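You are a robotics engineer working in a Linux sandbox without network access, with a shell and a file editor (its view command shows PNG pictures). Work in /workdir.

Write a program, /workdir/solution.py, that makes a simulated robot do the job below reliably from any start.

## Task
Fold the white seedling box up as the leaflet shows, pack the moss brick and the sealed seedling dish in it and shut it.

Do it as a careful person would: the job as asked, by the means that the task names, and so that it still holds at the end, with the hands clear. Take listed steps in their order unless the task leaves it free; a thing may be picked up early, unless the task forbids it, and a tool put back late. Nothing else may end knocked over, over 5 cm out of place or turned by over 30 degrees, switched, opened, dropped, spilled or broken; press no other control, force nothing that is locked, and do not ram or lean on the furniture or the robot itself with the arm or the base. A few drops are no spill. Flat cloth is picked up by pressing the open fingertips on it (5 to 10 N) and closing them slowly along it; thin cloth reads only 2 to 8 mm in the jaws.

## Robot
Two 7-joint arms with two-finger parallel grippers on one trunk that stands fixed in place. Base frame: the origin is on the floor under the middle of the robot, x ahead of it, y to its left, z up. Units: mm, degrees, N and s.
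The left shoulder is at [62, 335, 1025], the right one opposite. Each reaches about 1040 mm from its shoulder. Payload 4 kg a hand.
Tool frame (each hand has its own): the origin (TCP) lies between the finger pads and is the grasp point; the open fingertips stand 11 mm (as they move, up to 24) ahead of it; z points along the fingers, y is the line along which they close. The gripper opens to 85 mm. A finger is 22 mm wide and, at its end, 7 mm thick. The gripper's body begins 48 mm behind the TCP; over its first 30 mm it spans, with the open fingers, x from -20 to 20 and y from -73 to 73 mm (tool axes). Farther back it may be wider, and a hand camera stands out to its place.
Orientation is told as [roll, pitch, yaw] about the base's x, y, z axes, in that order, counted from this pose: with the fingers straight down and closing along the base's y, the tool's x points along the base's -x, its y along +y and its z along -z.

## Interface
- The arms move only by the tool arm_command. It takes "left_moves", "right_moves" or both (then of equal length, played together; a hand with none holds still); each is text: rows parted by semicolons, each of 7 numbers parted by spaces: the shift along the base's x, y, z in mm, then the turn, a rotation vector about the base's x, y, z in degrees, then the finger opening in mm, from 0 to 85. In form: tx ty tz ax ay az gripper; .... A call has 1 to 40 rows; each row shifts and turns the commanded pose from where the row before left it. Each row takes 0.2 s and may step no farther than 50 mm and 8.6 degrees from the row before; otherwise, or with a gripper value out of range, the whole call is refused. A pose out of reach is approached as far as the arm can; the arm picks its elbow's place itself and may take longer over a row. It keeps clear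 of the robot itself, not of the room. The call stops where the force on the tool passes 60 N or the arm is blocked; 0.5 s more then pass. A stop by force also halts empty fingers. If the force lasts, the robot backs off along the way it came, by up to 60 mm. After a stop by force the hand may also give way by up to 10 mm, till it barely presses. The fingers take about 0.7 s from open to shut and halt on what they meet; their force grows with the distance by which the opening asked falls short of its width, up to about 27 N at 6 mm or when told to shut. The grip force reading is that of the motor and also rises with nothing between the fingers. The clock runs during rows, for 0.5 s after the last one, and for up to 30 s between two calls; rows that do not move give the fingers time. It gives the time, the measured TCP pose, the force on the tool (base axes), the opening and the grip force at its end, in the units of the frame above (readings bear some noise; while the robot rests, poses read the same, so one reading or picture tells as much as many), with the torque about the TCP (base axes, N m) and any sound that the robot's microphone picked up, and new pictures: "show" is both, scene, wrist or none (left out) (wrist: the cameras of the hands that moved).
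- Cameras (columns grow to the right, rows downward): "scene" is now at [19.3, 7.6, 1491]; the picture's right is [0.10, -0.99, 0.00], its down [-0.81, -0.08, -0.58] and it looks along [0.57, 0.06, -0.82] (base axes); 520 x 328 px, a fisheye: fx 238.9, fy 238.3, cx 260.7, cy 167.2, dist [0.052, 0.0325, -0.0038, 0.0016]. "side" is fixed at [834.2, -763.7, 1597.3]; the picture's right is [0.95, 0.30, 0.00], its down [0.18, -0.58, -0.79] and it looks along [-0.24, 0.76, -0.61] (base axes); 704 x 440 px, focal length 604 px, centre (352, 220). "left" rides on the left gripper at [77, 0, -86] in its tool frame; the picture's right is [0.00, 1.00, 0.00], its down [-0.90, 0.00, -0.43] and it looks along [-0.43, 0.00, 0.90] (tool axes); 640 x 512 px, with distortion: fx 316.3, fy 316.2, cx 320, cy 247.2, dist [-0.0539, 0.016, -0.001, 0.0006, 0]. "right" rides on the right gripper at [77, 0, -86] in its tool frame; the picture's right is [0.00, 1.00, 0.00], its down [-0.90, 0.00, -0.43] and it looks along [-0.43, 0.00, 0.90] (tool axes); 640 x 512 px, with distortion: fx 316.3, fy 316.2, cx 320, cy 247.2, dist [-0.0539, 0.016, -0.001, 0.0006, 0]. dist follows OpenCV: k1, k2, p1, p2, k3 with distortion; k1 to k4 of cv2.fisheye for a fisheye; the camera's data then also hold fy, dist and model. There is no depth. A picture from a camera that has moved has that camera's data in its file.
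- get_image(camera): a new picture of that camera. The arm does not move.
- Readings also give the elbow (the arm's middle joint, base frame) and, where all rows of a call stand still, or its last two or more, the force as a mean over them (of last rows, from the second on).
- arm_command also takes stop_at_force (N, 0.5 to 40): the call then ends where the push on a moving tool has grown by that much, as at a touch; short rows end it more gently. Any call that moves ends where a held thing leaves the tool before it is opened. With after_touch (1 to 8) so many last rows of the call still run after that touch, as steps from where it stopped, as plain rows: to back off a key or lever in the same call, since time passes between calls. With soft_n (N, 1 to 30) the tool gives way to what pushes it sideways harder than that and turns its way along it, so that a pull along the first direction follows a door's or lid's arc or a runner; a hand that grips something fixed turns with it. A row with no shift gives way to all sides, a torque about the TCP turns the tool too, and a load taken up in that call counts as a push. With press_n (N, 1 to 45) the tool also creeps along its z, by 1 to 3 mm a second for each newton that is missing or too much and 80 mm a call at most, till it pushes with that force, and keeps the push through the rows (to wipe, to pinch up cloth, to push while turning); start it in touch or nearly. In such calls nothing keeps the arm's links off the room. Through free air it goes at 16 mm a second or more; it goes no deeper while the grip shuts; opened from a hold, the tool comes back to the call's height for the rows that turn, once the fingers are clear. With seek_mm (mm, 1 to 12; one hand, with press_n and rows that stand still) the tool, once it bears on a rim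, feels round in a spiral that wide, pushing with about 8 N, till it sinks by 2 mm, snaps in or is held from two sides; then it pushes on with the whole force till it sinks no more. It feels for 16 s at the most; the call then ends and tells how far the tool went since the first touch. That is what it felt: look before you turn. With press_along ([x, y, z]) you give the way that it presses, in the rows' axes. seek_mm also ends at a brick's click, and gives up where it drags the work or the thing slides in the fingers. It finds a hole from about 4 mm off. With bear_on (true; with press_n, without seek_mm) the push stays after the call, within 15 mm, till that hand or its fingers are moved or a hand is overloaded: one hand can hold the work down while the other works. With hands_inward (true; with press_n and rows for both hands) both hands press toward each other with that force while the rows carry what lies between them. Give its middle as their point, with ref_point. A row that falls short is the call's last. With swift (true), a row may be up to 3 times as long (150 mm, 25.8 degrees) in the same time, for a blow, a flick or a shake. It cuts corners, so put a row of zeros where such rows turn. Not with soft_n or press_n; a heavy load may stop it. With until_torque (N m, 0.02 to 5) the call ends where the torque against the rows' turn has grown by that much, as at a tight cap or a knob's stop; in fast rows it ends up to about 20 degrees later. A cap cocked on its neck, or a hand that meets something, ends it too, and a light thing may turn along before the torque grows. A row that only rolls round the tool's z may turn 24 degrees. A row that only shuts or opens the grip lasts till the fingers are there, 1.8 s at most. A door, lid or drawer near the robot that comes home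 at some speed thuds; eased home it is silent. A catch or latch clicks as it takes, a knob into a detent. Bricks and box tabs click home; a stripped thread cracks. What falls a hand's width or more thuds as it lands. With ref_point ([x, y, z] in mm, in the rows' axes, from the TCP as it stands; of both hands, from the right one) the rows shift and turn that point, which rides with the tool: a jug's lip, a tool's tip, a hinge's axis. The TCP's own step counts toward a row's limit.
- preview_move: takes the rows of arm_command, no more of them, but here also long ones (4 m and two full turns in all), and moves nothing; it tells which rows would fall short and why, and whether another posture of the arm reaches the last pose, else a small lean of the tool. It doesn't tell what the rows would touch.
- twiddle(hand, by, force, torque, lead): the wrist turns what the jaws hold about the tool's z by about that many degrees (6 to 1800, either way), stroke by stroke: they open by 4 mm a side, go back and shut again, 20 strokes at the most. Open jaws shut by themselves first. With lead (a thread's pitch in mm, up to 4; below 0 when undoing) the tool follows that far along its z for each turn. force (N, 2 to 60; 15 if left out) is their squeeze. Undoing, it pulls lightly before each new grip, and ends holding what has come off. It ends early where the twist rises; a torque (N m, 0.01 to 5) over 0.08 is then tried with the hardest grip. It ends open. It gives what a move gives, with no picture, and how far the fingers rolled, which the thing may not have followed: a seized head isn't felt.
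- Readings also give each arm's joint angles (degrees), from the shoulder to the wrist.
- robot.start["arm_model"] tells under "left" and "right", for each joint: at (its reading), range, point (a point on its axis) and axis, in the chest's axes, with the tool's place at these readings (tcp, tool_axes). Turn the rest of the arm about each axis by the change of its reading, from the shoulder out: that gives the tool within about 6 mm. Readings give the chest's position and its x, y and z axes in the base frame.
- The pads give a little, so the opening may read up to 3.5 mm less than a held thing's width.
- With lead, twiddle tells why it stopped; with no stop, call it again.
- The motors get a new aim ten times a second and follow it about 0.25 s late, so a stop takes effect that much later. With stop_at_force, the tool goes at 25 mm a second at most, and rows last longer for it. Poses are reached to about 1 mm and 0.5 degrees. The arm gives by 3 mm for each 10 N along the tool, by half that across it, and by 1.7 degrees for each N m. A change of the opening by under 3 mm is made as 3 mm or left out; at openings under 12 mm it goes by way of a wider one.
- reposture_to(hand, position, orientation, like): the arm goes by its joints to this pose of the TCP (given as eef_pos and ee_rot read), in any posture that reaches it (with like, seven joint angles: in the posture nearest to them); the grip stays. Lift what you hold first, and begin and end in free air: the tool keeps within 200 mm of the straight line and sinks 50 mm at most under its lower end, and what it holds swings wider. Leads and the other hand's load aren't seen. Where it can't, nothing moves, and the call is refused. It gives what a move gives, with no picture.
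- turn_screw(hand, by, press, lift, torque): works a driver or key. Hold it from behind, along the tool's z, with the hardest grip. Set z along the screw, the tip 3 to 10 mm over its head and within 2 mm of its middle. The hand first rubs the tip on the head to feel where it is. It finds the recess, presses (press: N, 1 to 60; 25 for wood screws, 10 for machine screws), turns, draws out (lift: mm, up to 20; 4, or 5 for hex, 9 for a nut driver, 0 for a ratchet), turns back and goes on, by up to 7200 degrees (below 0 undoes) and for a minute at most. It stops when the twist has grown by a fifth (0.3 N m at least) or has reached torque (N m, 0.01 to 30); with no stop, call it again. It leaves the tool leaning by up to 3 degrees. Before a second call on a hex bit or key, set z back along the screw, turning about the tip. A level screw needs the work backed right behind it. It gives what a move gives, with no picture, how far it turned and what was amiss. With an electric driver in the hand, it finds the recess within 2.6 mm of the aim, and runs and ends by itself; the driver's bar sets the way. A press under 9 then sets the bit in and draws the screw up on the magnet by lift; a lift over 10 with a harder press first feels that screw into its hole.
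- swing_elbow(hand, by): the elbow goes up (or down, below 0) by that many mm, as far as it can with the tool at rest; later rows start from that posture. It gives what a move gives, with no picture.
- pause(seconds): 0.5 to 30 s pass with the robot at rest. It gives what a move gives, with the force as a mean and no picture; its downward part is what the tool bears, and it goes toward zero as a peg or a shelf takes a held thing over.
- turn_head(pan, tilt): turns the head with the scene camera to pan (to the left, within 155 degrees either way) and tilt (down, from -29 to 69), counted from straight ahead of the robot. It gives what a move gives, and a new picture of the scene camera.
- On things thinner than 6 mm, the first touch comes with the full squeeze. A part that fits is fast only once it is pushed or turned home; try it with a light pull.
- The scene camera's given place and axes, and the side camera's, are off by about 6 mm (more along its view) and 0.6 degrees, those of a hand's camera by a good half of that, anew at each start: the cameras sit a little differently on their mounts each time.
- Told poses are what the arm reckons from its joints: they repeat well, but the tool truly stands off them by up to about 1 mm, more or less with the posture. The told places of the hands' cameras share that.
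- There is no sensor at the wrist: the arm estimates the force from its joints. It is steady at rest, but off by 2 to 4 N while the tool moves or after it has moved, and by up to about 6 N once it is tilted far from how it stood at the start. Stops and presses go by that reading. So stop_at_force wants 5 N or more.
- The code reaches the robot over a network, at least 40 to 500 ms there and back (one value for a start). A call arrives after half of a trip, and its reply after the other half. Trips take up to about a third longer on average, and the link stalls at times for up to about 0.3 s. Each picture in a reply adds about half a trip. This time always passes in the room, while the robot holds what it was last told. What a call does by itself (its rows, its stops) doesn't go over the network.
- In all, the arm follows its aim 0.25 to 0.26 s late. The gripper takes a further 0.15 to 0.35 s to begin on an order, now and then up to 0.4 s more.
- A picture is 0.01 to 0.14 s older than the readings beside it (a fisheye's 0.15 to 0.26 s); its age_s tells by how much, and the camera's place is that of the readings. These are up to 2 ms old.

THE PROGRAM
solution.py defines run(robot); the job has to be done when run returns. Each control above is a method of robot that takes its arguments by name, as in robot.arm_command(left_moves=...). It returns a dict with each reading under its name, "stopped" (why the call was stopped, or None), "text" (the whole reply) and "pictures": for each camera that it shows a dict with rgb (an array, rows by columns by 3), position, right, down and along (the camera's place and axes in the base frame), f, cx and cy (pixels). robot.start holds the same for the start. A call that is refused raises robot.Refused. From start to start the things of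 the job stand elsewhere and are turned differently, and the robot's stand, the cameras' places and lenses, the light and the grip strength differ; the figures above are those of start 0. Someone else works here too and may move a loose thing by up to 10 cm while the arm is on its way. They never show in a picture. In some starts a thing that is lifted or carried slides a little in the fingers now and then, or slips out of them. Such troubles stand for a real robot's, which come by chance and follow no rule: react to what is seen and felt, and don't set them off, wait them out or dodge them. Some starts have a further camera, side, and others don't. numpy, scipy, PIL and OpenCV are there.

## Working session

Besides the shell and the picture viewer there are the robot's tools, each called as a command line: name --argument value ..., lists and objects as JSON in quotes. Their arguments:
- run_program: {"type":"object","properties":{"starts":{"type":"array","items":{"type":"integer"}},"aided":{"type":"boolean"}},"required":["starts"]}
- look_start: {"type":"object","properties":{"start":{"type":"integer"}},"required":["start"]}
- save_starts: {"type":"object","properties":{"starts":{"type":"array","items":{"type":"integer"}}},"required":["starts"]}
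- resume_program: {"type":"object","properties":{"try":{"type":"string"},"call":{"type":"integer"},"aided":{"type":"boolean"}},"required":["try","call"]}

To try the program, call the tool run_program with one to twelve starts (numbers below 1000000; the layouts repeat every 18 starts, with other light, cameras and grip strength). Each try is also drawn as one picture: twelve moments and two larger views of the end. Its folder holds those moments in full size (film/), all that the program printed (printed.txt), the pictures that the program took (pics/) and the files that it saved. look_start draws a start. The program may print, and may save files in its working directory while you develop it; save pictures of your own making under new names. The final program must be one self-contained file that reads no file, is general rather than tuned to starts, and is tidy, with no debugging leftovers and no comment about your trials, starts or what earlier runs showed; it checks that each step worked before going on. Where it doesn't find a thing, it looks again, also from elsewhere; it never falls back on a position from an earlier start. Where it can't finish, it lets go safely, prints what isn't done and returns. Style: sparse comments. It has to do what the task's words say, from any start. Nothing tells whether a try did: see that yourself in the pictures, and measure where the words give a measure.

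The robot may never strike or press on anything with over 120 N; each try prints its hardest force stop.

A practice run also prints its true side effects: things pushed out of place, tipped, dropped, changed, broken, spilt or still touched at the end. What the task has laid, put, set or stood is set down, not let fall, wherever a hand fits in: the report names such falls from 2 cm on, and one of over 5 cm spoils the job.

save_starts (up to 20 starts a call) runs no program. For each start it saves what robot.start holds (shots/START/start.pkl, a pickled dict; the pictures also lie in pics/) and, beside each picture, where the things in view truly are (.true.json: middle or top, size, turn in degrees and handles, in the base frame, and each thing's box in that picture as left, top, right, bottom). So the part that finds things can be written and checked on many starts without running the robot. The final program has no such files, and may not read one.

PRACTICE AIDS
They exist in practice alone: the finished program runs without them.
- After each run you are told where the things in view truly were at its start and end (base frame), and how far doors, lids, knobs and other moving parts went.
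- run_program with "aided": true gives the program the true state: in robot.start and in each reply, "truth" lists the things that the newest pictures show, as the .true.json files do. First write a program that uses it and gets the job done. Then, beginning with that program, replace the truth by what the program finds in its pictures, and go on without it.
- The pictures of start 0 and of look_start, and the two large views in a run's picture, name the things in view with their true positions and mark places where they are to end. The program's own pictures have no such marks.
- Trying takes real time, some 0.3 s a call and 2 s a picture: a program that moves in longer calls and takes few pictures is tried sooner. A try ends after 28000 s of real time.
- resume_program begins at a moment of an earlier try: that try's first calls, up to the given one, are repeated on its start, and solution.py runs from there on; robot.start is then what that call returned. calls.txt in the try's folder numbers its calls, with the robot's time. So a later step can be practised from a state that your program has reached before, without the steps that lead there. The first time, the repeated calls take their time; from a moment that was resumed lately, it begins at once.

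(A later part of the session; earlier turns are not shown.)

```bash
cd /workdir && wc -l src/*.py && cat src/a_base.py src/b_arms.py src/c_box.py
```

```text
   59 src/a_base.py
  284 src/b_arms.py
  143 src/c_box.py
  258 src/d_vision.py
  156 src/d_wbench.py
  105 src/d_xeyes.py
  170 src/e_plan.py
  388 src/f_steps.py
  132 src/f_zpack.py
   96 src/g_job.py
  123 src/x_dev.py
 1914 total
"""Fold the seedling box, pack the moss brick and the dish, and shut the lid.

Box frame: origin on the table under the middle of the box's floor, u to its right,
v toward the lid, z up. Units are mm, degrees and N.
"""
import copy
import re
from collections import Counter, namedtuple

import cv2
import numpy as np
from scipy import ndimage
from scipy.spatial.transform import Rotation

X, Y, Z = np.eye(3)
SIDE = {'right': 1, 'left': -1}
OTHER = {'right': 'left', 'left': 'right'}
TABLE = 740.0

Pose = namedtuple('Pose', 'p R g')


class Trouble(Exception):
    """A step did not go as it should."""


def unit(v):
    v = np.asarray(v, float)
    return v / np.linalg.norm(v, axis=-1, keepdims=True)


def cs(angle):
    return np.cos(np.radians(angle)), np.sin(np.radians(angle))


def wrap(angle, period=360):
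    return (angle + period / 2) % period - period / 2


def excess(value, limit, scale):
    return (np.maximum(value - limit, 0) / scale) ** 2


def heading(v):
    return np.degrees(np.arctan2(v[..., 1], v[..., 0]))


def turned(vector):
    return Rotation.from_rotvec(np.array(vector, float), degrees=True).as_matrix()


def turn_between(R0, R1):
    return Rotation.from_matrix(R1 @ R0.T).as_rotvec(degrees=True)


def spin(angle):
    c, s = cs(angle)
    return np.array([[c, -s, 0], [s, c, 0], [0, 0, 1]])


# ---------------------------------------------------------------- arms

DOWN = np.diag([1.0, -1.0, -1.0])
RPY_ZERO = np.diag([-1.0, 1.0, -1.0])
OUTER, INNER, MIDDLE = (11, 0, 0), (-11, 0, 0), (0, 0, 0)  # fingertip edges: camera side, far side
CAMERA = np.array([77, 0, -86])
SWIVEL = 30


def tool(azimuth, lean_u=0, lean_v=0):
    """Fingers down, camera toward `azimuth`, wrist leaning toward +u and +v."""
    return turned(-lean_v * X) @ turned(lean_u * Y) @ spin(azimuth) @ DOWN


def tool_angles(R):
    lean_u = np.degrees(np.arcsin(-R[0, 2]))
    lean_v = np.degrees(np.arctan2(-R[1, 2], -R[2, 2]))
    return np.array([heading(DOWN @ tool(0, lean_u, lean_v).T @ R[:, 0]), lean_u, lean_v])


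def finger_reach(opening):
    """How far the fingertips stand ahead of the TCP."""
    return np.sqrt(57.5 ** 2 - (opening / 2 - 5.5) ** 2) - 33


def hand_spheres(pose):
    """The gripper, its camera and the wrist as rows of x, y, z, radius."""
    p, R, g = pose
    tip, half = finger_reach(min(g, 85)), g / 2
    chains = [[(0, s * (half + 3), tip - 4, 12), (0, s * (half + 8), tip - 38, 15), (0, s * (half / 3 + 42), -62, 23)] for s in (-1, 1)]
    chains += [[(0, 0, -80, 36), (0, 0, -190, 48), (0, 0, -310, 55)]]
    spheres = np.vstack([np.linspace(a, b, 4) for chain in chains for a, b in zip(chain, chain[1:])] + [(84, 0, -98, 27)])
    return np.c_[p + spheres[:, :3] @ R.T, spheres[:, 3]]


class Frame:
    """A frame on the table, mirrored so that hand `a` works on its +u side and `b` on the other."""

    def __init__(self, place, a='right'):
        self.a, self.b = a, OTHER[a]
        self.origin = np.array([place[0], place[1], TABLE])
        self.axes = spin(place[2]) @ np.diag([SIDE[a], 1, 1])

    def __call__(self, u, v, z, R, g=0, edge=MIDDLE):
        """The pose that puts this edge of the fingertips at (u, v, z)."""
        offset = R @ (np.array(edge, float) + finger_reach(g) * Z)
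        return Pose(self.origin + self.axes @ (np.array([u, v, z], float) - offset),
                    self.axes @ R @ np.diag([1, SIDE[self.a], 1]), g)

    def way(self, u, v, z):
        return self.axes @ np.array([u, v, z], float)

    def local(self, point):
        return self.axes.T @ (point - self.origin)


class Linkage:
    """Kinematics of one arm."""

    def __init__(self, model, chest, side):
        self.side = side
        self.zero, self.range = np.array(model['at']), np.array(model['range'])
        self.points, self.axes = np.array(model['point']) + chest, np.array(model['axis'])
        self.tcp, self.R = np.array(model['tcp']) + chest, np.array(model['tool_axes']).T
        self.shoulder = self.points[1]
        self.upper, self.fore, self.hand = np.linalg.norm(
            np.diff([*self.points[1::2], self.tcp], axis=0), axis=1)

    def forward(self, q):
        R, t, points, axes = np.eye(3), np.zeros(3), [], []
        for point, axis, angle in zip(self.points, self.axes, q - self.zero):
            points.append(R @ point + t)
            axes.append(R @ axis)
            Q = turned(unit(axis) * angle)
            t, R = t + R @ (point - Q @ point), R @ Q
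        return R @ self.tcp + t, R @ self.R, np.array(points), np.array(axes)

    def circle(self, wrist):
        along = unit(wrist - self.shoulder)
        up = unit(Z - along[..., 2:] * along)
        return along, up, self.side * np.cross(along, up)

    def swivel(self, q):
        """The elbow's angle outward from straight above the line from shoulder to wrist."""
        points = self.forward(q)[2]
        _, up, out = self.circle(points[5])
        arm = points[3] - self.shoulder
        return np.degrees(np.arctan2(arm @ out, arm @ up))

    def posture(self, p, R):
        """Wrist, elbow, stretch and last joint's angle for TCP poses, with the elbow a little out."""
        wrist = p - self.hand * R[..., 2]
        stretch = np.linalg.norm(wrist - self.shoulder, axis=-1)
        along, up, out = self.circle(wrist)
        d = np.minimum(stretch, self.upper + self.fore - 1)[..., None]
        ahead = (self.upper ** 2 - self.fore ** 2 + d ** 2) / (2 * d)
        c, s = cs(SWIVEL)
        elbow = self.shoulder + ahead * along + np.sqrt(np.maximum(self.upper ** 2 - ahead ** 2, 0)) * (c * up + s * out)
        fore = wrist - elbow
        roll = np.degrees(np.arctan2((fore * R[..., 1]).sum(-1), (fore * R[..., 0]).sum(-1)))
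        return wrist, elbow, stretch, self.side * roll

    def strain(self, p, R):
        """How awkward TCP poses are: 0 is easy, from about 1 on the arm is near a limit."""
        wrist, _, stretch, roll = self.posture(p, R)
        return (excess(stretch, 675, 45) + excess(stretch, 718, 8) + excess(np.abs(roll), 135, 30) + excess(np.abs(roll), 165, 8)
                + excess(-stretch, -340, 60) + excess(-wrist[..., 0], -255, 45) + excess(self.side * wrist[..., 1], 150, 120))

    def within_reach(self, pose):
        """The pose, drawn level toward the shoulder if it is too far."""
        wrist, _, stretch, _ = self.posture(pose.p, pose.R)
        return pose._replace(p=pose.p + 1.3 * max(0, stretch - 720) * unit((self.shoulder - wrist) * [1, 1, 0]))

    def solve(self, p, R, q):
        q = np.array(q, float)
        for _ in range(60):
            tcp, axes_now, points, axes = self.forward(q)
            swivel = self.swivel(q)
            miss = np.r_[(p - tcp) / 300, np.radians(turn_between(axes_now, R)), np.radians(SWIVEL - swivel)]
            if np.abs(miss).max() < 2e-3:
                return q if np.all((q > self.range[:, 0]) & (q < self.range[:, 1])) else None
            slope = [10 * (self.swivel(q + 0.1 * d) - swivel) for d in np.eye(7)[:4]] + [0, 0, 0]
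            J = np.vstack([np.cross(axes, tcp - points).T / 300, axes.T, slope])
            step = np.degrees(J.T @ np.linalg.solve(J @ J.T + 1e-3 * np.eye(7), miss))
            q += step * min(1, 20 / np.abs(step).max())
        return None


class Arms:
    """Keeps the commanded poses and turns waypoints into rows."""

    def __init__(self, robot):
        self.robot, self.reply = robot, robot.start
        chest = np.array(self.reply['chest position'])
        self.linkage = {h: Linkage(robot.start['arm_model'][h], chest, SIDE[h]) for h in SIDE}
        self.doubt = dict.fromkeys(SIDE, 0.2)
        self.aim = {h: self.measured(h)._replace(g=min(85.0, self.width(h))) for h in SIDE}

    def measured(self, h):
        R = Rotation.from_euler('xyz', self.reply[h + '_ee_rot'], degrees=True).as_matrix() @ RPY_ZERO
        return Pose(np.array(self.reply[h + '_eef_pos']), R, self.width(h))

    def width(self, h):
        return self.reply[h + '_grip_width']

    def force(self, h):
        return np.array(self.reply[h + '_ft_force'])

    def joints(self, h):
        return np.array(self.reply[h + '_joint angles'])

    def spheres(self):
        spheres = []
        for h in SIDE:
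            shoulder, elbow, wrist = np.c_[self.linkage[h].forward(self.joints(h))[2][1::2], [60, 60, 55]]
            spheres += [hand_spheres(self.measured(h)), np.linspace(shoulder, elbow, 7), np.linspace(elbow, wrist, 6)]
        return np.vstack(spheres)

    def tip(self, h, edge=MIDDLE):
        p, R, g = self.measured(h)
        return p + R @ (np.array(edge) + finger_reach(min(g, 85)) * Z)

    def shifted(self, h, by=(0, 0, 0), g=None):
        p, R, now = self.aim[h]
        return Pose(p + by, R, now if g is None else g)

    def anchor(self, h):
        """Take the measured pose as the commanded one, which the robot has changed by itself."""
        self.aim[h] = self.measured(h)._replace(g=self.aim[h].g)
        self.doubt[h] = 100.0

    def settle(self, h):
        """In free air the measured place tells the commanded one."""
        gain = self.doubt[h] / (self.doubt[h] + 0.2)
        self.aim[h] = self.shifted(h, gain * (self.measured(h).p - self.aim[h].p))
        self.doubt[h] = max(0.1, (1 - gain) * self.doubt[h])

    def rows(self, paths, step):
        rows = []
        now = {h: self.aim[h] for h in paths}
        for k in range(max(map(len, paths.values()))):
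            goal = {h: path[min(k, len(path) - 1)] for h, path in paths.items()}
            leg = {h: np.r_[goal[h].p - now[h].p, turn_between(now[h].R, goal[h].R)] for h in paths}
            size = max(max(np.linalg.norm(d[:3]) / step, np.linalg.norm(d[3:]) / 8) for d in leg.values())
            n = max(1, int(np.ceil(size - 1e-6)))
            rows += [(k, {h: np.r_[leg[h] / n, goal[h].g] for h in paths})] * n
            now = goal
        return rows

    def play(self, paths, step=45, carrying=False, **options):
        """Run waypoints for one or both hands. True if a force that was asked for ended the move."""
        rows = self.rows(paths, step)
        for first in range(0, len(rows), 40):
            batch = rows[first:first + 40]
            moves = {h + '_moves': ';'.join(' '.join('%.3f' % x for x in row[h]) for _, row in batch) for h in paths}
            self.reply = self.robot.arm_command(**moves, **options)
            stopped = self.reply['stopped']
            last = re.search(r'row (\d+)', stopped or '')
            batch = batch[:int(last.group(1))] if last else batch
            for h in paths:
                p, R, _ = self.aim[h]
                for _, row in batch:
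                    p, R = p + row[h][:3], turned(row[h][3:6]) @ R
                self.aim[h] = Pose(p, R, batch[-1][1][h][6])
                if 'press_n' in options:
                    self.aim[h], self.doubt[h] = self.aim[h]._replace(p=self.measured(h).p), 100.0
            short = re.search(r'short by ([\d.]+) mm', self.reply['text'])
            if not stopped and not short:
                continue
            for h in paths:
                self.anchor(h)
            if stopped and 'as much as was asked' in stopped:
                return True
            if stopped and 'left the tool' in stopped and not carrying:
                rest = {h: path[min(batch[-1][0], len(path) - 1):] for h, path in paths.items()}
                return self.play(rest, step, **options)
            raise Trouble(stopped or 'a pose is out of reach')
        return False

    def move(self, h, *path, **options):
        return self.play({h: path}, **options)

    def free(self, h, *path, **options):
        """A move that ends in free air."""
        self.move(h, *path, **options)
        self.settle(h)

    def grip(self, h, opening, **options):
        self.move(h, *[self.shifted(h, g=opening)] * 3, **options)

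    def wait(self, seconds):
        self.reply = self.robot.pause(seconds=seconds)

    def bear(self, h, force):
        self.move(h, *[self.aim[h]] * 4, press_n=force, press_along=[0, 0, -1], bear_on=True)

    def route(self, h, goal, height):
        """Up to `height`, across and down, rolling the way that the last joint allows."""
        start = self.aim[h]
        first, change = tool_angles(start.R), tool_angles(goal.R) - tool_angles(start.R)
        roll = SIDE[h] * (self.linkage[h].posture(goal.p, goal.R)[3] - self.joints(h)[6])
        change[0] = roll + wrap(change[0] - roll)
        p0, p1 = [np.r_[q.p[:2], max(q.p[2], TABLE + height + 24)] for q in (start, goal)]
        across = [Pose(p0 + (p1 - p0) * t, tool(*first + change * t), goal.g) for t in (0.25, 0.5, 0.75, 1)]
        return [*map(self.linkage[h].within_reach, [start._replace(p=p0), *across]), goal]

    def travel(self, goals, height=0, **options):
        self.play({h: self.route(h, goal, height) for h, goal in goals.items()}, **options)
        for h in goals:
            self.settle(h)

    def park(self, *hands):
        poses = {h: Frame((410, 0, -90), h)(390, 0, 300, tool(5, 14), 85) for h in hands}
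        self.travel(poses, 200)
        for h in hands:
            self.mind_elbow(h)

    def viewpoint(self, h, target, azimuth, distance):
        """An easy pose from which the hand's camera sees the target clear of the fingers."""
        leans = np.array([(u, v) for u in range(-40, 41, 10) for v in range(-40, 41, 10)])
        R = np.array([tool(azimuth, *lean) for lean in leans])
        p = target - R @ (CAMERA + distance * unit([-0.3, 0, 1]))
        best = np.argmin(self.linkage[h].strain(p, R) + (leans ** 2).sum(1) / 2500)
        return Pose(p[best], R[best], 85)

    def mind_elbow(self, h):
        """Bring an elbow that has wandered back to a little outward."""
        if 5 < self.linkage[h].swivel(self.joints(h)) < 75:
            return
        p, R, _ = self.aim[h]
        q = self.linkage[h].solve(p, R, self.joints(h))
        if q is None:
            return
        rpy = Rotation.from_matrix(R @ RPY_ZERO).as_euler('xyz', degrees=True)
        try:
            self.reply = self.robot.reposture_to(hand=h, position=p.tolist(), orientation=rpy.tolist(), like=q.tolist())
        except self.robot.Refused:
            return
        if self.reply['stopped']:
            self.anchor(h)
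        else:
            self.doubt[h] = 0.2


# ---------------------------------------------------------------- the box

HALF_U, HALF_V, WALL, RIDGE, INNER_WALL = 86.5, 66.5, 41.0, 7.0, 38.0
LID_U, LID, WING, FLAP, TAB, CARD = 82.0, 122.8, 33.0, 32.7, 3.0, 2.8
LID_FOLD = HALF_V + WALL
FLAP_FOLD = LID_FOLD + LID

Panel = namedtuple('Panel', 'parent fold outward corners cut')


def blank_panels():
    """Each panel as it lies flat: its fold, its corners and which of its edges are cut."""
    def whole(parent, fold, outward, half, cut):
        corners = half + [(-u, v) for u, v in half[::-1]]
        return Panel(parent, fold, outward, corners, cut + cut[-2::-1] + '0')

    panels = {
        'floor': whole(None, (0, 0), (0, 1), [(HALF_U, -HALF_V), (HALF_U, HALF_V)], '00'),
        'front': whole('floor', (0, -HALF_V), (0, -1), [(87.3, -HALF_V), (87.3, -107.5)], '10'),
        'top': whole('front', (0, -107.5), (0, -1), [(85, -107.5), (85, -114.5)], '00'),
        'inner': whole('top', (0, -114.5), (0, -1), [(83, -114.5), (80, -152.5)], '11'),
        'back': whole('floor', (0, HALF_V), (0, 1), [(HALF_U, HALF_V), (HALF_U, LID_FOLD)], '10'),
        'lid': whole('back', (0, LID_FOLD), (0, 1), [(LID_U, LID_FOLD), (LID_U, FLAP_FOLD)], '00'),
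        'flap': whole('lid', (0, FLAP_FOLD), (0, 1), [(77, FLAP_FOLD), (66, FLAP_FOLD + FLAP)], '11'),
    }
    for h, s in SIDE.items():
        def half(parent, fold, outward, corners, cut):
            return Panel(parent, (s * fold[0], fold[1]), (s * outward[0], outward[1]),
                         [(s * u, v) for u, v in corners], cut)
        panels[h + ' side'] = half('floor', (HALF_U, 0), (1, 0), [
            (HALF_U, -63.2), (127.5, -63.2), (127.5, 63.2), (HALF_U, 63.2)], '0100')
        panels[h + ' front ear'] = half(h + ' side', (0, -63.2), (0, -1), [
            (88.5, -63.2), (88.5, -115), (115.5, -115), (125.5, -95), (125.5, -63.2)], '11110')
        panels[h + ' back ear'] = half(h + ' side', (0, 63.2), (0, 1), [
            (88.5, 63.2), (88.5, 110.5), (117.5, 110.5), (125.5, 91), (125.5, 63.2)], '11110')
        panels[h + ' wing'] = half('lid', (LID_U, 0), (1, 0), [
            (LID_U, 112), (88, 114), (105, 130), (115, 150), (115, 211), (LID_U, 223)], '011110')
    return panels


PANELS = blank_panels()
NAMES = list(PANELS)
HINGES = NAMES[1:]
SLOTS = [[(s * u, v) for u, v in ((29.5, -62.5), (66, -62.5), (66, -58), (29.5, -58))] for s in (-1, 1)]

Item = namedtuple('Item', 'name length width slot')
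BRICK, DISH = Item('moss brick', 75, 48, -33), Item('seedling dish', 54, 54, 42)
ITEM_HEIGHT = 17


def sides_of(corners):
    """Start, end and outward normal of each side of a convex polygon."""
    start = np.c_[corners, np.zeros(len(corners))]
    end = np.roll(start, -1, axis=0)
    normal = unit(np.cross(end - start, Z))
    return start, end, normal * np.sign(((start - start.mean(0)) * normal).sum(1, keepdims=True))


def edge_samples(spacing=5):
    """Points along all edges: panel, place, outward normal, and the panel across the fold (-1 cut, -2 slot)."""
    rows = []

    def add(k, start, end, normal, across):
        length = np.linalg.norm(end - start)
        n = max(1, round((length - 4) / spacing))
        rows.extend((k, start + (end - start) * (2 + (length - 4) * (i + 0.5) / n) / length, normal, across) for i in range(n))

    for k, (name, panel) in enumerate(PANELS.items()):
        for start, end, normal, cut in zip(*sides_of(panel.corners), panel.cut):
            folds = [j for j, (other, p) in enumerate(PANELS.items()) if p.parent and name in (other, p.parent)
                     and max(abs((q[:2] - p.fold) @ p.outward) for q in (start, end)) < 0.1]
            if cut == '1':
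                add(k, start, end, normal, -1)
            elif folds:
                add(k, start, end, normal, folds[0] if folds[0] != k else NAMES.index(panel.parent))
    for slot in SLOTS:
        for start, end, normal in zip(*sides_of(slot)):
            add(0, start, end, -normal, -2)
    panel, point, normal, across = (np.array(column) for column in zip(*rows))
    point[(point[:, 1] < -152) & (np.abs(np.abs(point[:, 0]) - 47) < 17), 1] -= TAB
    return panel, point, normal, across


def half_planes():
    planes = np.zeros((len(PANELS), 6, 3))
    for k, panel in enumerate(PANELS.values()):
        start, _, normal = sides_of(panel.corners)
        planes[k, :len(start)] = np.c_[normal[:, :2], -(start * normal).sum(1)]
    return planes


def family(name):
    """The panel and all that hang on it."""
    return [name] + [kin for child, panel in PANELS.items() if panel.parent == name for kin in family(child)]


EDGE_PANEL, EDGE_POINT, EDGE_NORMAL, EDGE_ACROSS = edge_samples()
HALF_PLANES = half_planes()
LID_POINT = np.mgrid[-70:71:14, LID_FOLD + 12:FLAP_FOLD:14, 0:1].reshape(3, -1).T


class Box:
    """Where the box is and how far each panel is folded. Tipped, it lies on its back wall."""

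    def __init__(self, place, angle=None, tipped=False):
        self.place = np.array([place[0], place[1], wrap(place[2])], float)
        self.angle = dict(angle or dict.fromkeys(HINGES, 0.0))
        self.tipped = tipped

    def but(self, place=None, angle=()):
        return Box(self.place if place is None else place, {**self.angle, **dict(angle)}, self.tipped)

    def locked(self):
        return self.angle['front'] > 78 and self.angle['top'] + self.angle['inner'] > 160

    def frames(self):
        """For each panel, the turn and shift that take its flat mid-plane to the base frame."""
        frames = {'floor': np.eye(4)}
        for name in HINGES:
            parent, fold, outward = PANELS[name][:3]
            (c, s), out, hinge = cs(self.angle[name]), np.r_[outward, 0], np.eye(4)
            hinge[:3, :3] += (c - 1) * (np.outer(out, out) + np.outer(Z, Z)) + s * (np.outer(Z, out) - np.outer(out, Z))
            hinge[:3, 3] = (np.eye(3) - hinge[:3, :3])[:, :2] @ fold
            frames[name] = frames[parent] @ hinge
        base = np.eye(4)
        base[:3] = np.c_[spin(self.place[2]), [*self.place[:2], TABLE + CARD / 2]]
        if self.tipped:
            base = base @ np.linalg.inv(frames['back'])
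        T = base @ np.array(list(frames.values()))
        return T[:, :3, :3], T[:, :3, 3]

    def points(self):
        """Points along the panels' edges and across the lid."""
        (R, t), k, lid = self.frames(), EDGE_PANEL[::3], NAMES.index('lid')
        return np.vstack([np.einsum('nij,nj->ni', R[k], EDGE_POINT[::3]) + t[k], LID_POINT @ R[lid].T + t[lid]])

    def height(self):
        return self.points()[:, 2].max() - TABLE

    def outside_tray(self, xy):
        """How far these points are outside the walls."""
        return (np.abs((xy - self.place[:2]) @ spin(self.place[2])[:2, :2]) - [HALF_U, HALF_V]).max(-1)
```

```bash
cd /workdir && cat src/f_steps.py
```

```text
# ---------------------------------------------------------------- folding

TIP_CORNERS = np.array([[x, s * y, z] for x in (-11, 11) for s in (-1, 1) for y, z in ((7, 0), (13, -6))], float)


def first_corner(R, normal):
    """The corner of the shut fingertips that first meets a face with this normal."""
    return TIP_CORNERS[np.argmin(TIP_CORNERS @ R.T @ normal)]


def front_point(front, top, inner, along, off=1.5):
    """(v, z) of a point on the outside of the inner front wall."""
    v, z = -HALF_V, CARD / 2
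    for angle, length in ((front, WALL), (front + top, RIDGE), (front + top + inner, along)):
        c, s = cs(angle)
        v, z = v - length * c, z + length * s
    return v - off * s, z - off * c


def lid_point(*parts):
    """(v, z) of a point on the outside of the lid or its flap, from (angle, length) of each panel."""
    v, z, total = HALF_V, CARD / 2, 0
    for angle, length in parts:
        total += angle
        c, s = cs(total)
        v, z = v + length * c, z + length * s
    return np.array([v + CARD / 2 * s, z - CARD / 2 * c])


class Folder:
    """The folds, each written for hand `a` on the +u side of a mirrored frame."""

    def __init__(self, arms, eyes, planner):
        self.arms, self.eyes, self.planner = arms, eyes, planner

    @property
    def box(self):
        return self.eyes.box

    def frame(self, a):
        return Frame(self.box.place, a)

    def look(self, a, *hands):
        self.eyes.look(hands or SIDE, {})
        return self.frame(a)

    def hold(self, h, pose, force):
        """Come down on the card, feeling for anything in the way, and keep it pressed to the table."""
        self.arms.move(h, pose._replace(p=np.r_[pose.p[:2], self.arms.aim[h].p[2]]))
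        if self.arms.move(h, pose, stop_at_force=12) and self.arms.measured(h).p[2] > pose.p[2] + 6:
            raise Trouble('something is under the holding hand')
        self.arms.bear(h, force)

    def pinned(self, a, *hands):
        """The frame of a box that is held; it must still be where the holding hand expected it."""
        before = self.box
        w = self.look(a, *hands)
        if shifted_by(before, self.box) > 14:
            raise Trouble('the box has been moved')
        return w

    def let_go(self, h, rise=85):
        g = min(85, self.arms.aim[h].g + 8)
        self.arms.free(h, self.arms.shifted(h, 15 * Z, g), self.arms.shifted(h, rise * Z, g))

    def crease(self, h, at, width, start, end, dwell=0):
        """Raise a flat panel by its edge, then bend it to `end`. at(r, z, lean): r runs out from the fold.

        The longer the card is kept bent, the less it springs back.
        """
        arms = self.arms
        if start < 22:
            arms.move(h, at(width + 8, 70), at(width + 5, 8), at(width + 3.5, -4))
            arc = [at(3.5 + width * cs(t)[0], width * cs(t)[1]) for t in range(8, 49, 8)]
            inward = unit(at(0, 0).p - at(10, 0).p)
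            arms.move(h, *[at(width + 3.5, -4)] * 2, *[at(width + 3.5, -3)] * 4, *arc, press_n=15, press_along=inward.tolist())
            arms.free(h, at(width + 12, 26))
        else:
            arms.move(h, at(width + 12, 70))

        def against(t):
            c, s = cs(t)
            if t <= 90:
                return at((width - 3 * c) * c + 1.5 * s, width * s - 11, max(0, t - 50) / 4)
            r = width - 11
            return at(r * c + 1.5 * s, 1.5 + r * s - 1.5 * c, np.clip(min((t - 50) / 4, (170 - t) / 2), 0, 20))

        arms.move(h, at(width + 8, 2), *map(against, range(20, end, 10)), against(end), against(end))
        if dwell:
            arms.wait(dwell)
        self.note('deepest', h, INNER)
        back = [against(t) for t in (150, 120, 100, 85) if t < end]
        arms.free(h, *back, at(15 if end > 160 else 40, 35, 15), at(40, 90, 10))

    def fold_side(self, side):
        (a, b, swing), w = self.planner.hands_for('sides', side), self.frame(side)
        holder = swing @ tool(180, -22)
        self.arms.travel({a: w(150, 0, 100, tool(0)), b: w(-35, 0, 90, holder, 50, OUTER)}, 85)
        w = self.look(side)
        self.hold(b, w(-35, 0, 7, holder, 50, OUTER), 36)
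        w = self.pinned(side, a)
        self.crease(a, lambda r, z, lean=0: w(HALF_U + r, 0, z, tool(0, lean), 0, INNER),
                    WALL, self.box.angle[side + ' side'], 180, 12)
        self.let_go(b)
        self.eyes.look(SIDE, {side + ' side': 93, side + ' front ear': -42, side + ' back ear': -42})

    def fold_ears(self, side):
        arms, (a, b, swing), w = self.arms, self.planner.hands_for('sides', side), self.frame(side)
        holder, R = swing @ tool(180, -25), tool(0, 10)
        arms.travel({a: w(125, 0, 100, R), b: w(-40, 0, 90, holder, 20, OUTER)}, 85)
        w = self.look(side)
        self.hold(b, w(-40, 0, 7, holder, 20, OUTER), 36)
        w = self.pinned(side, a)
        for end, name in ((-1, side + ' front ear'), (1, side + ' back ear')):
            if self.box.angle[name] > 84:
                continue
            sweep = [(146, 90, 18), (120, 94, 16), (90, 97, 14), (65, 90, 10), (50, 65, 9), (50, 42, 9), (58, 26, 9),
                     (67, 18, 9), (73, 16, 9), (73, 16, 9), (48, 14, 12), (44, 14, 30), (44, 14, 80)]
            arms.free(a, w(146, end * 90, 80, R), *[w(u, end * v, z, R) for u, v, z in sweep])
        arms.free(a, *[w(u, 0, z, R, 0, INNER) for u, z in ((112, 80), (112, 28), (95, 28), (85, 28), (85, 28), (100, 30), (110, 100))])
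        self.let_go(b)
        self.eyes.look(SIDE, {side + ' side': 91, side + ' front ear': 87, side + ' back ear': 87})

    def raise_front(self, a):
        """Pry the inner wall off the table, then lift the front wall by it."""
        arms, w = self.arms, self.frame(a)
        holder = tool(90, 0, 30)

        def at(v, z, lean=0):
            return w(0, v, z, tool(90, 0, -lean), 0, OUTER)

        arms.travel({w.a: at(-165, 100), w.b: w(0, 5, 100, holder, 44, OUTER)}, 90)
        w = self.look(a)
        self.hold(w.b, w(0, 5, 7, holder, 44, OUTER), 42)
        w = self.pinned(a)
        if self.box.angle['inner'] < 18:
            arms.move(a, at(-162, 8), at(-158, -3.5), at(-152, -3), at(-143, -2))
            was = 0
            for angles, dip in (((0, 0, 0, 4, 10, 18, 26), 5), ((32, 38, 44, 50, 52), 32)):
                arc = [w.way(0, -39 * (cs(t)[0] - cs(was)[0]), 39 * (cs(t)[1] - cs(was)[1])) for t in angles]
                arms.move(a, *[arms.shifted(a, by) for by in arc], press_n=18,
                          press_along=w.way(0, cs(dip)[0], -cs(dip)[1]).tolist())
                was = angles[-1]
            self.note('pried', a, OUTER)
            arms.move(a, at(-133, 23), *[at(PAR.get('push', -127), 21)] * 3)
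            self.note('pushed', a, OUTER)
            arms.free(a, at(-156, 36), at(-180, 36))
            self.eyes.look([a], {'inner': 32})
            w = self.frame(a)

        rest = self.box.angle['inner']
        bent = 1.4 * rest + 6

        def lift(front, top, inner, back=0):
            if front + top + inner < 70:
                v, z = front_point(front, top, inner, INNER_WALL, 0) + 9 * np.array([cs(20)[1], -cs(20)[0]])
            else:
                v, z = front_point(front, top, inner, 31)
            return at(v - back, max(z, 8.5), 20)

        rising = [(0, 1, rest, 12), (0, 1, rest), (10, 5, bent - 3), *[(t, 7, bent) for t in (22, 34, 46, 58, 70, 80)]]
        arms.move(a, *[lift(*q) for q in [*rising, (55, 4, rest + 6), (35, 2, rest, 10)] for _ in range(3)])
        arms.free(a, at(-150, 110, 10))
        self.let_go(w.b, 90)
        self.eyes.look(SIDE, {'front': 36, 'inner': 32})

    def roll_front(self, a):
        """Roll the front wall over the ears, squeeze it flat and press its tabs into the slots."""
        arms, w = self.arms, self.frame(a)
        holder = tool(90, 0, 26)
        arms.travel({a: w(50, -120, 110, tool(0, 12)), w.b: w(-20, 25, 100, holder, 24, OUTER)}, 90)
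        w = self.look(a)
        self.hold(w.b, w(-20, 25, 7, holder, 24, OUTER), 36)
        w = self.pinned(a); w.origin += w.way(*OFFSET)

        def finger(v, z, back):
            return w(27, v, z, tool(0, 8, back))

        def wipe(top, inner, along, back, deep):
            c, s = cs(90 + top + inner)
            normal, R = np.array([0, -s, -c]), tool(0, 8, back)
            return finger(*front_point(90, top, inner, along, CARD / 2 - deep - R @ first_corner(R, normal) @ normal), back)

        def astride(inside, outside, z, back=0):
            gap = inside - outside
            return w(38, inside - gap / 2, z + gap / 2 * cs(back)[1], tool(0, 20, back), gap, OUTER)

        # The finger slides outward along the card: sliding inward bends the wrong crease.
        raising = (-165, 90, -10), (-160, 30, -18), (-138, 34, -18), (-118, 42, -15), (-98, 50, -9), (-82, 56, -3)
        wiping = (5, 22, 13, 0, 1), (13, 37, 17, 2, 3), (25, 42, 21, 6, 3.5), (37, 43, 25, 10, 3), (48, 42, 29, 13, 3)
        straddling = (-37, -37, 45, 12), (-36, -55, 44.5, 12), (-36, -68, 44, 12), (-35, -80, 44, 10)
        closing = (-34, -77, 35, 3), (-40, -75, 29), (-47, -73, 27), (-53, -71, 27), (-56, -69, 27)
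        arms.move(a, *[finger(*q) for q in raising], *[wipe(*q) for q in wiping for _ in range(2)])
        self.note('wipe', a)
        closing = PAR.get('closing', closing)
        if PAR.get('steps'):
            arms.move(a, *[astride(*q) for q in straddling for _ in range(3)]); self.note('straddle', a)
            for q in closing: arms.move(a, *[astride(*q)] * 2); self.note('close', a)
        else:
            arms.move(a, *[astride(*q) for q in straddling + closing for _ in range(3)])
            self.note('straddle', a)
        arms.grip(a, 0)
        for _ in range(3):
            if 12 < arms.width(a) < 22:  # the tabs have caught on the floor
                arms.move(a, *[arms.shifted(a, 3 * Z)] * 3)
                self.note("lifted", a)
        self.note('squeezed', a)
        if not 6 < arms.width(a) < 12:
            raise Trouble('the front wall is not between the fingers')
        self.let_go(w.b, 70)
        R = tool(90, -20)
        arms.free(w.b, w(-55, -60, 75, R), w(-55, -60, 54, R))
        arms.move(a, arms.shifted(a, -3 * Z))
        for force in (25, 45):
            arms.bear(w.b, force)
        arms.grip(a, 26)
        self.note('open', w.b)
        arms.free(w.b, arms.shifted(w.b, 50 * Z))
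        arms.free(a, arms.shifted(a, w.way(20, 0, 75)))
        self.eyes.look(SIDE, {'front': 89, 'top': 90, 'inner': 89})

    def raise_back(self, a):
        """Hold the back wall down and tip the tray up against it."""
        arms, w = self.arms, self.frame(a)
        holder, R = tool(90, 0, 36), tool(90, 0, -20)

        def on_front(angle, far=131, high=30):
            c, s = cs(angle)
            return w(0, HALF_V - far * c + high * s, CARD / 2 + far * s + high * c, R, 0, OUTER)

        arms.travel({w.a: on_front(0, 150, 100), w.b: w(0, 103, 90, holder, 40, OUTER)}, 90)
        w = self.look(a)
        self.hold(w.b, w(0, 103, 7, holder, 40, OUTER), 30)
        w = self.pinned(a)
        arms.free(a, on_front(0, 150, 70), on_front(0, 145), *[on_front(t) for t in range(0, 91, 5)], on_front(90),
                  *[on_front(t, 134) for t in (80, 70, 60, 50, 42)], on_front(40, 175))
        self.box.tipped = True
        self.let_go(w.b, 110)
        self.eyes.look(SIDE, {'back': 37})

    def fold_wing(self, side):
        (a, b, swing), w = self.planner.hands_for('wings', side), self.frame(side)
        holder = swing @ tool(180, -25)
        self.arms.travel({a: w(140, 180, 100, tool(0)), b: w(-35, 180, 90, holder, 30, OUTER)}, 85)
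        w = self.look(side)
        self.hold(b, w(-35, 180, 7, holder, 30, OUTER), 36)
        w = self.pinned(side, a)
        self.crease(a, lambda r, z, lean=0: w(LID_U + r, 180, z, tool(0, lean), 0, INNER),
                    WING, self.box.angle[side + ' wing'], 185, 2.5)
        self.let_go(b)
        self.eyes.look(SIDE, {side + ' wing': 96})

    def fold_flap(self, a):
        """Only a light crease: the flap's spring is what keeps the lid shut."""
        w = self.frame(a)
        holder = tool(0, 30)
        self.arms.travel({w.b: w(-30, 270, 100, tool(90)), w.a: w(32, 155, 90, holder, 20, OUTER)}, 85)
        w = self.look(a)
        self.hold(w.a, w(32, 155, 7, holder, 20, OUTER), 36)
        w = self.pinned(a, w.b)
        self.crease(w.b, lambda r, z, lean=0: w(-18, FLAP_FOLD + r, z, tool(90, 0, lean), 0, INNER),
                    FLAP, self.box.angle['flap'], 100)
        self.arms.travel({w.b: w(-110, 220, 110, tool(135))})
        self.let_go(w.a)
        self.eyes.look(SIDE, {'flap': 47})

    def set_tray_down(self, h):
        arms, w = self.arms, self.frame(h)
        R = tool(90)
        arms.travel({h: w(0, 60, 160, R)}, 150)
        arms.move(h, w(0, 28, 60, R))
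        arms.move(h, w(0, 28, 5, R), step=6)
        self.box.tipped = False
        arms.free(h, w(0, 0, 140, R))
        self.look(h, h)

    def raise_lid(self, a):
        """Hand `a` holds the tray by a side while `b` brings the lid forward, till it holds it by its edge."""
        arms, w = self.arms, self.frame(a)
        R = tool(90, 0, 6)

        def on_side(out, g):
            return w(HALF_U, -35 - out * cs(25)[1], 26 + out * cs(25)[0], tool(270, 0, -25), g)

        def on_edge(back, lid, dv, dz):
            return w(-45, *lid_point((back, WALL), (lid, LID + 1.3)) + (dv, dz), R, 0, INNER)

        def behind(back, lid, along=110):
            return on_edge(back, lid, 0, -14) if back + lid < 89 else w(-45, *lid_point((back, WALL), (lid, along)), R, 0, INNER)

        arms.travel({a: on_side(90, 30), w.b: w(-60, 215, 200, R)}, 190)
        w = self.look(a)
        arms.move(a, on_side(40, 30))
        if arms.move(a, on_side(0, 30), stop_at_force=8):
            raise Trouble('a finger has come down on something')
        arms.grip(a, 0)
        if arms.width(a) < 0.8:
            raise Trouble('the side wall is not between the fingers')
        arms.move(a, arms.shifted(a, -4 * Z))
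        back, lid = self.box.angle['back'], min(self.box.angle['lid'], 30)
        self.eyes.box = self.box.but(angle={'back': 45, 'lid': 30})
        arms.move(w.b, on_edge(back, lid, 22, 40), on_edge(back, lid, 22, -14), *[behind(t, lid) for t in np.linspace(back, 87, 8)],
                  *[behind(90, t) for t in np.arange(lid, 37, 6)], behind(90, 37, 117), behind(90, 38, 125), *[on_edge(90, 38, -9, -0.5)] * 2)
        self.note('seated %.1f' % arms.width(a), w.b)
        arms.grip(a, 20)
        arms.free(a, on_side(40, 20), w(150, -100, 110, tool(270, 0, -25)))
        arms.move(w.b, on_edge(90, 44, -9, -0.5), on_edge(90, 50, -9, -0.5))
        self.note('50', w.b)

    def shut_lid(self, a):
        """One finger guides the flap in behind the front wall, the other presses the lid; hand `b` backs the box."""
        arms, w = self.arms, self.frame(a)

        def astride(v, z, lean=15):
            return w(44, v, z, tool(0, 6, -lean), 45, (0, 22.5, 0))

        def on_flap(lid, flap):
            return astride(*lid_point((90, WALL), (lid, LID), (flap, 22)))

        def backstop(v, z):
            return w(0, v, z, tool(90, 0, 12), 80, INNER)

        if self.box.angle['back'] + self.box.angle['lid'] < 140:
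            self.raise_lid(a)
            w = self.frame(a)
            arms.travel({a: w(130, -60, 160, tool(0, 6, -15), 45)})
            arms.move(a, astride(-48, 145), on_flap(51, 55))
            self.note('taken', a)
            arms.move(w.b, arms.shifted(w.b, w.way(0, 5, 20)), w(-45, 60, 140, tool(90, 0, 12), 80))
        else:
            arms.travel({a: astride(-60, 145), w.b: backstop(110, 140)}, 140)
            w = self.look(a)
        arms.move(w.b, backstop(90, 80), backstop(78, 32), backstop(67.5, 32))
        self.note('backstop', w.b)
        give, inward = 0, w.way(0, 1, 0)
        for q in [(56, 72), (62, 86), (66, 99), (69, 107), (69, 107), (72, 105), (75, 103)]:
            pose = on_flap(*q)
            arms.move(a, pose._replace(p=pose.p + give * inward))
            give = min(12, give + (pose.p - arms.measured(a).p + arms.measured(w.b).p - backstop(67.5, 32).p) @ inward)
            self.note('tuck %.1f' % give, a)
        arms.move(a, astride(give - 55, 49), astride(give / 2 - 57, 48, 8), astride(-58, 46, 0), astride(-59, 43, 0), stop_at_force=25)
        self.note('down', a)
        if arms.tip(a)[2] > TABLE + 49:
            raise Trouble('the flap is not inside the front wall')
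        arms.play({a: [astride(-60, 60, 0), astride(-75, 150, 0)], w.b: [backstop(90, 40), backstop(100, 150)]})
        self.eyes.look(SIDE, {'back': 88, 'lid': 92, 'flap': 87})

    def slide(self, shift):
        """Press a fingertip on the flat blank and draw it over the table. It lags behind the finger."""
        arms, start = self.arms, self.box.place
        h = 'left' if start[1] > 0 else 'right'

        def on_floor(z):
            return Pose(np.r_[laid_out(self.box.place[None], [(0, 54)])[0, 0], TABLE + finger_reach(0) + z], tool(-30 * SIDE[h]), 0)

        arms.park(OTHER[h])
        arms.travel({h: on_floor(90)}, 85)
        self.look(h, h)
        self.hold(h, on_floor(5), 15)
        arms.move(h, arms.shifted(h, shift), step=6, press_n=15)
        arms.free(h, arms.shifted(h, 140 * Z))
        self.eyes.box = self.box.but(self.box.place + 0.85 * shift)
        self.eyes.look([h], {}, 30)

    def drag(self, h, pinch, way):
        """Take the box by a raised side and draw it over the table."""
        arms = self.arms

        def on_side(place, out, g):
            p, R = (part[0] for part in carried(pinch, place[None]))
            return Pose(p - out * R[:, 2], R, g)

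        arms.park(OTHER[h])
        arms.travel({h: on_side(self.box.place, 85, 30)}, max(85, self.box.height() + 15))
        arms.mind_elbow(h)
        self.pinned(h, h)
        arms.move(h, on_side(self.box.place, 30, 30))
        if arms.move(h, on_side(self.box.place, 0, 30), stop_at_force=8):
            raise Trouble('a finger has come down on something')
        arms.grip(h, 0)
        if arms.width(h) < 0.8:
            raise Trouble('the side wall is not between the fingers')
        arms.move(h, *[on_side(place, 0, 0) for place in way], step=20)
        arms.grip(h, 30)
        arms.free(h, on_side(way[-1], 30, 30), on_side(way[-1], 85, 30))
        self.eyes.box = self.box.but(way[-1])
        self.look(h, h)
```

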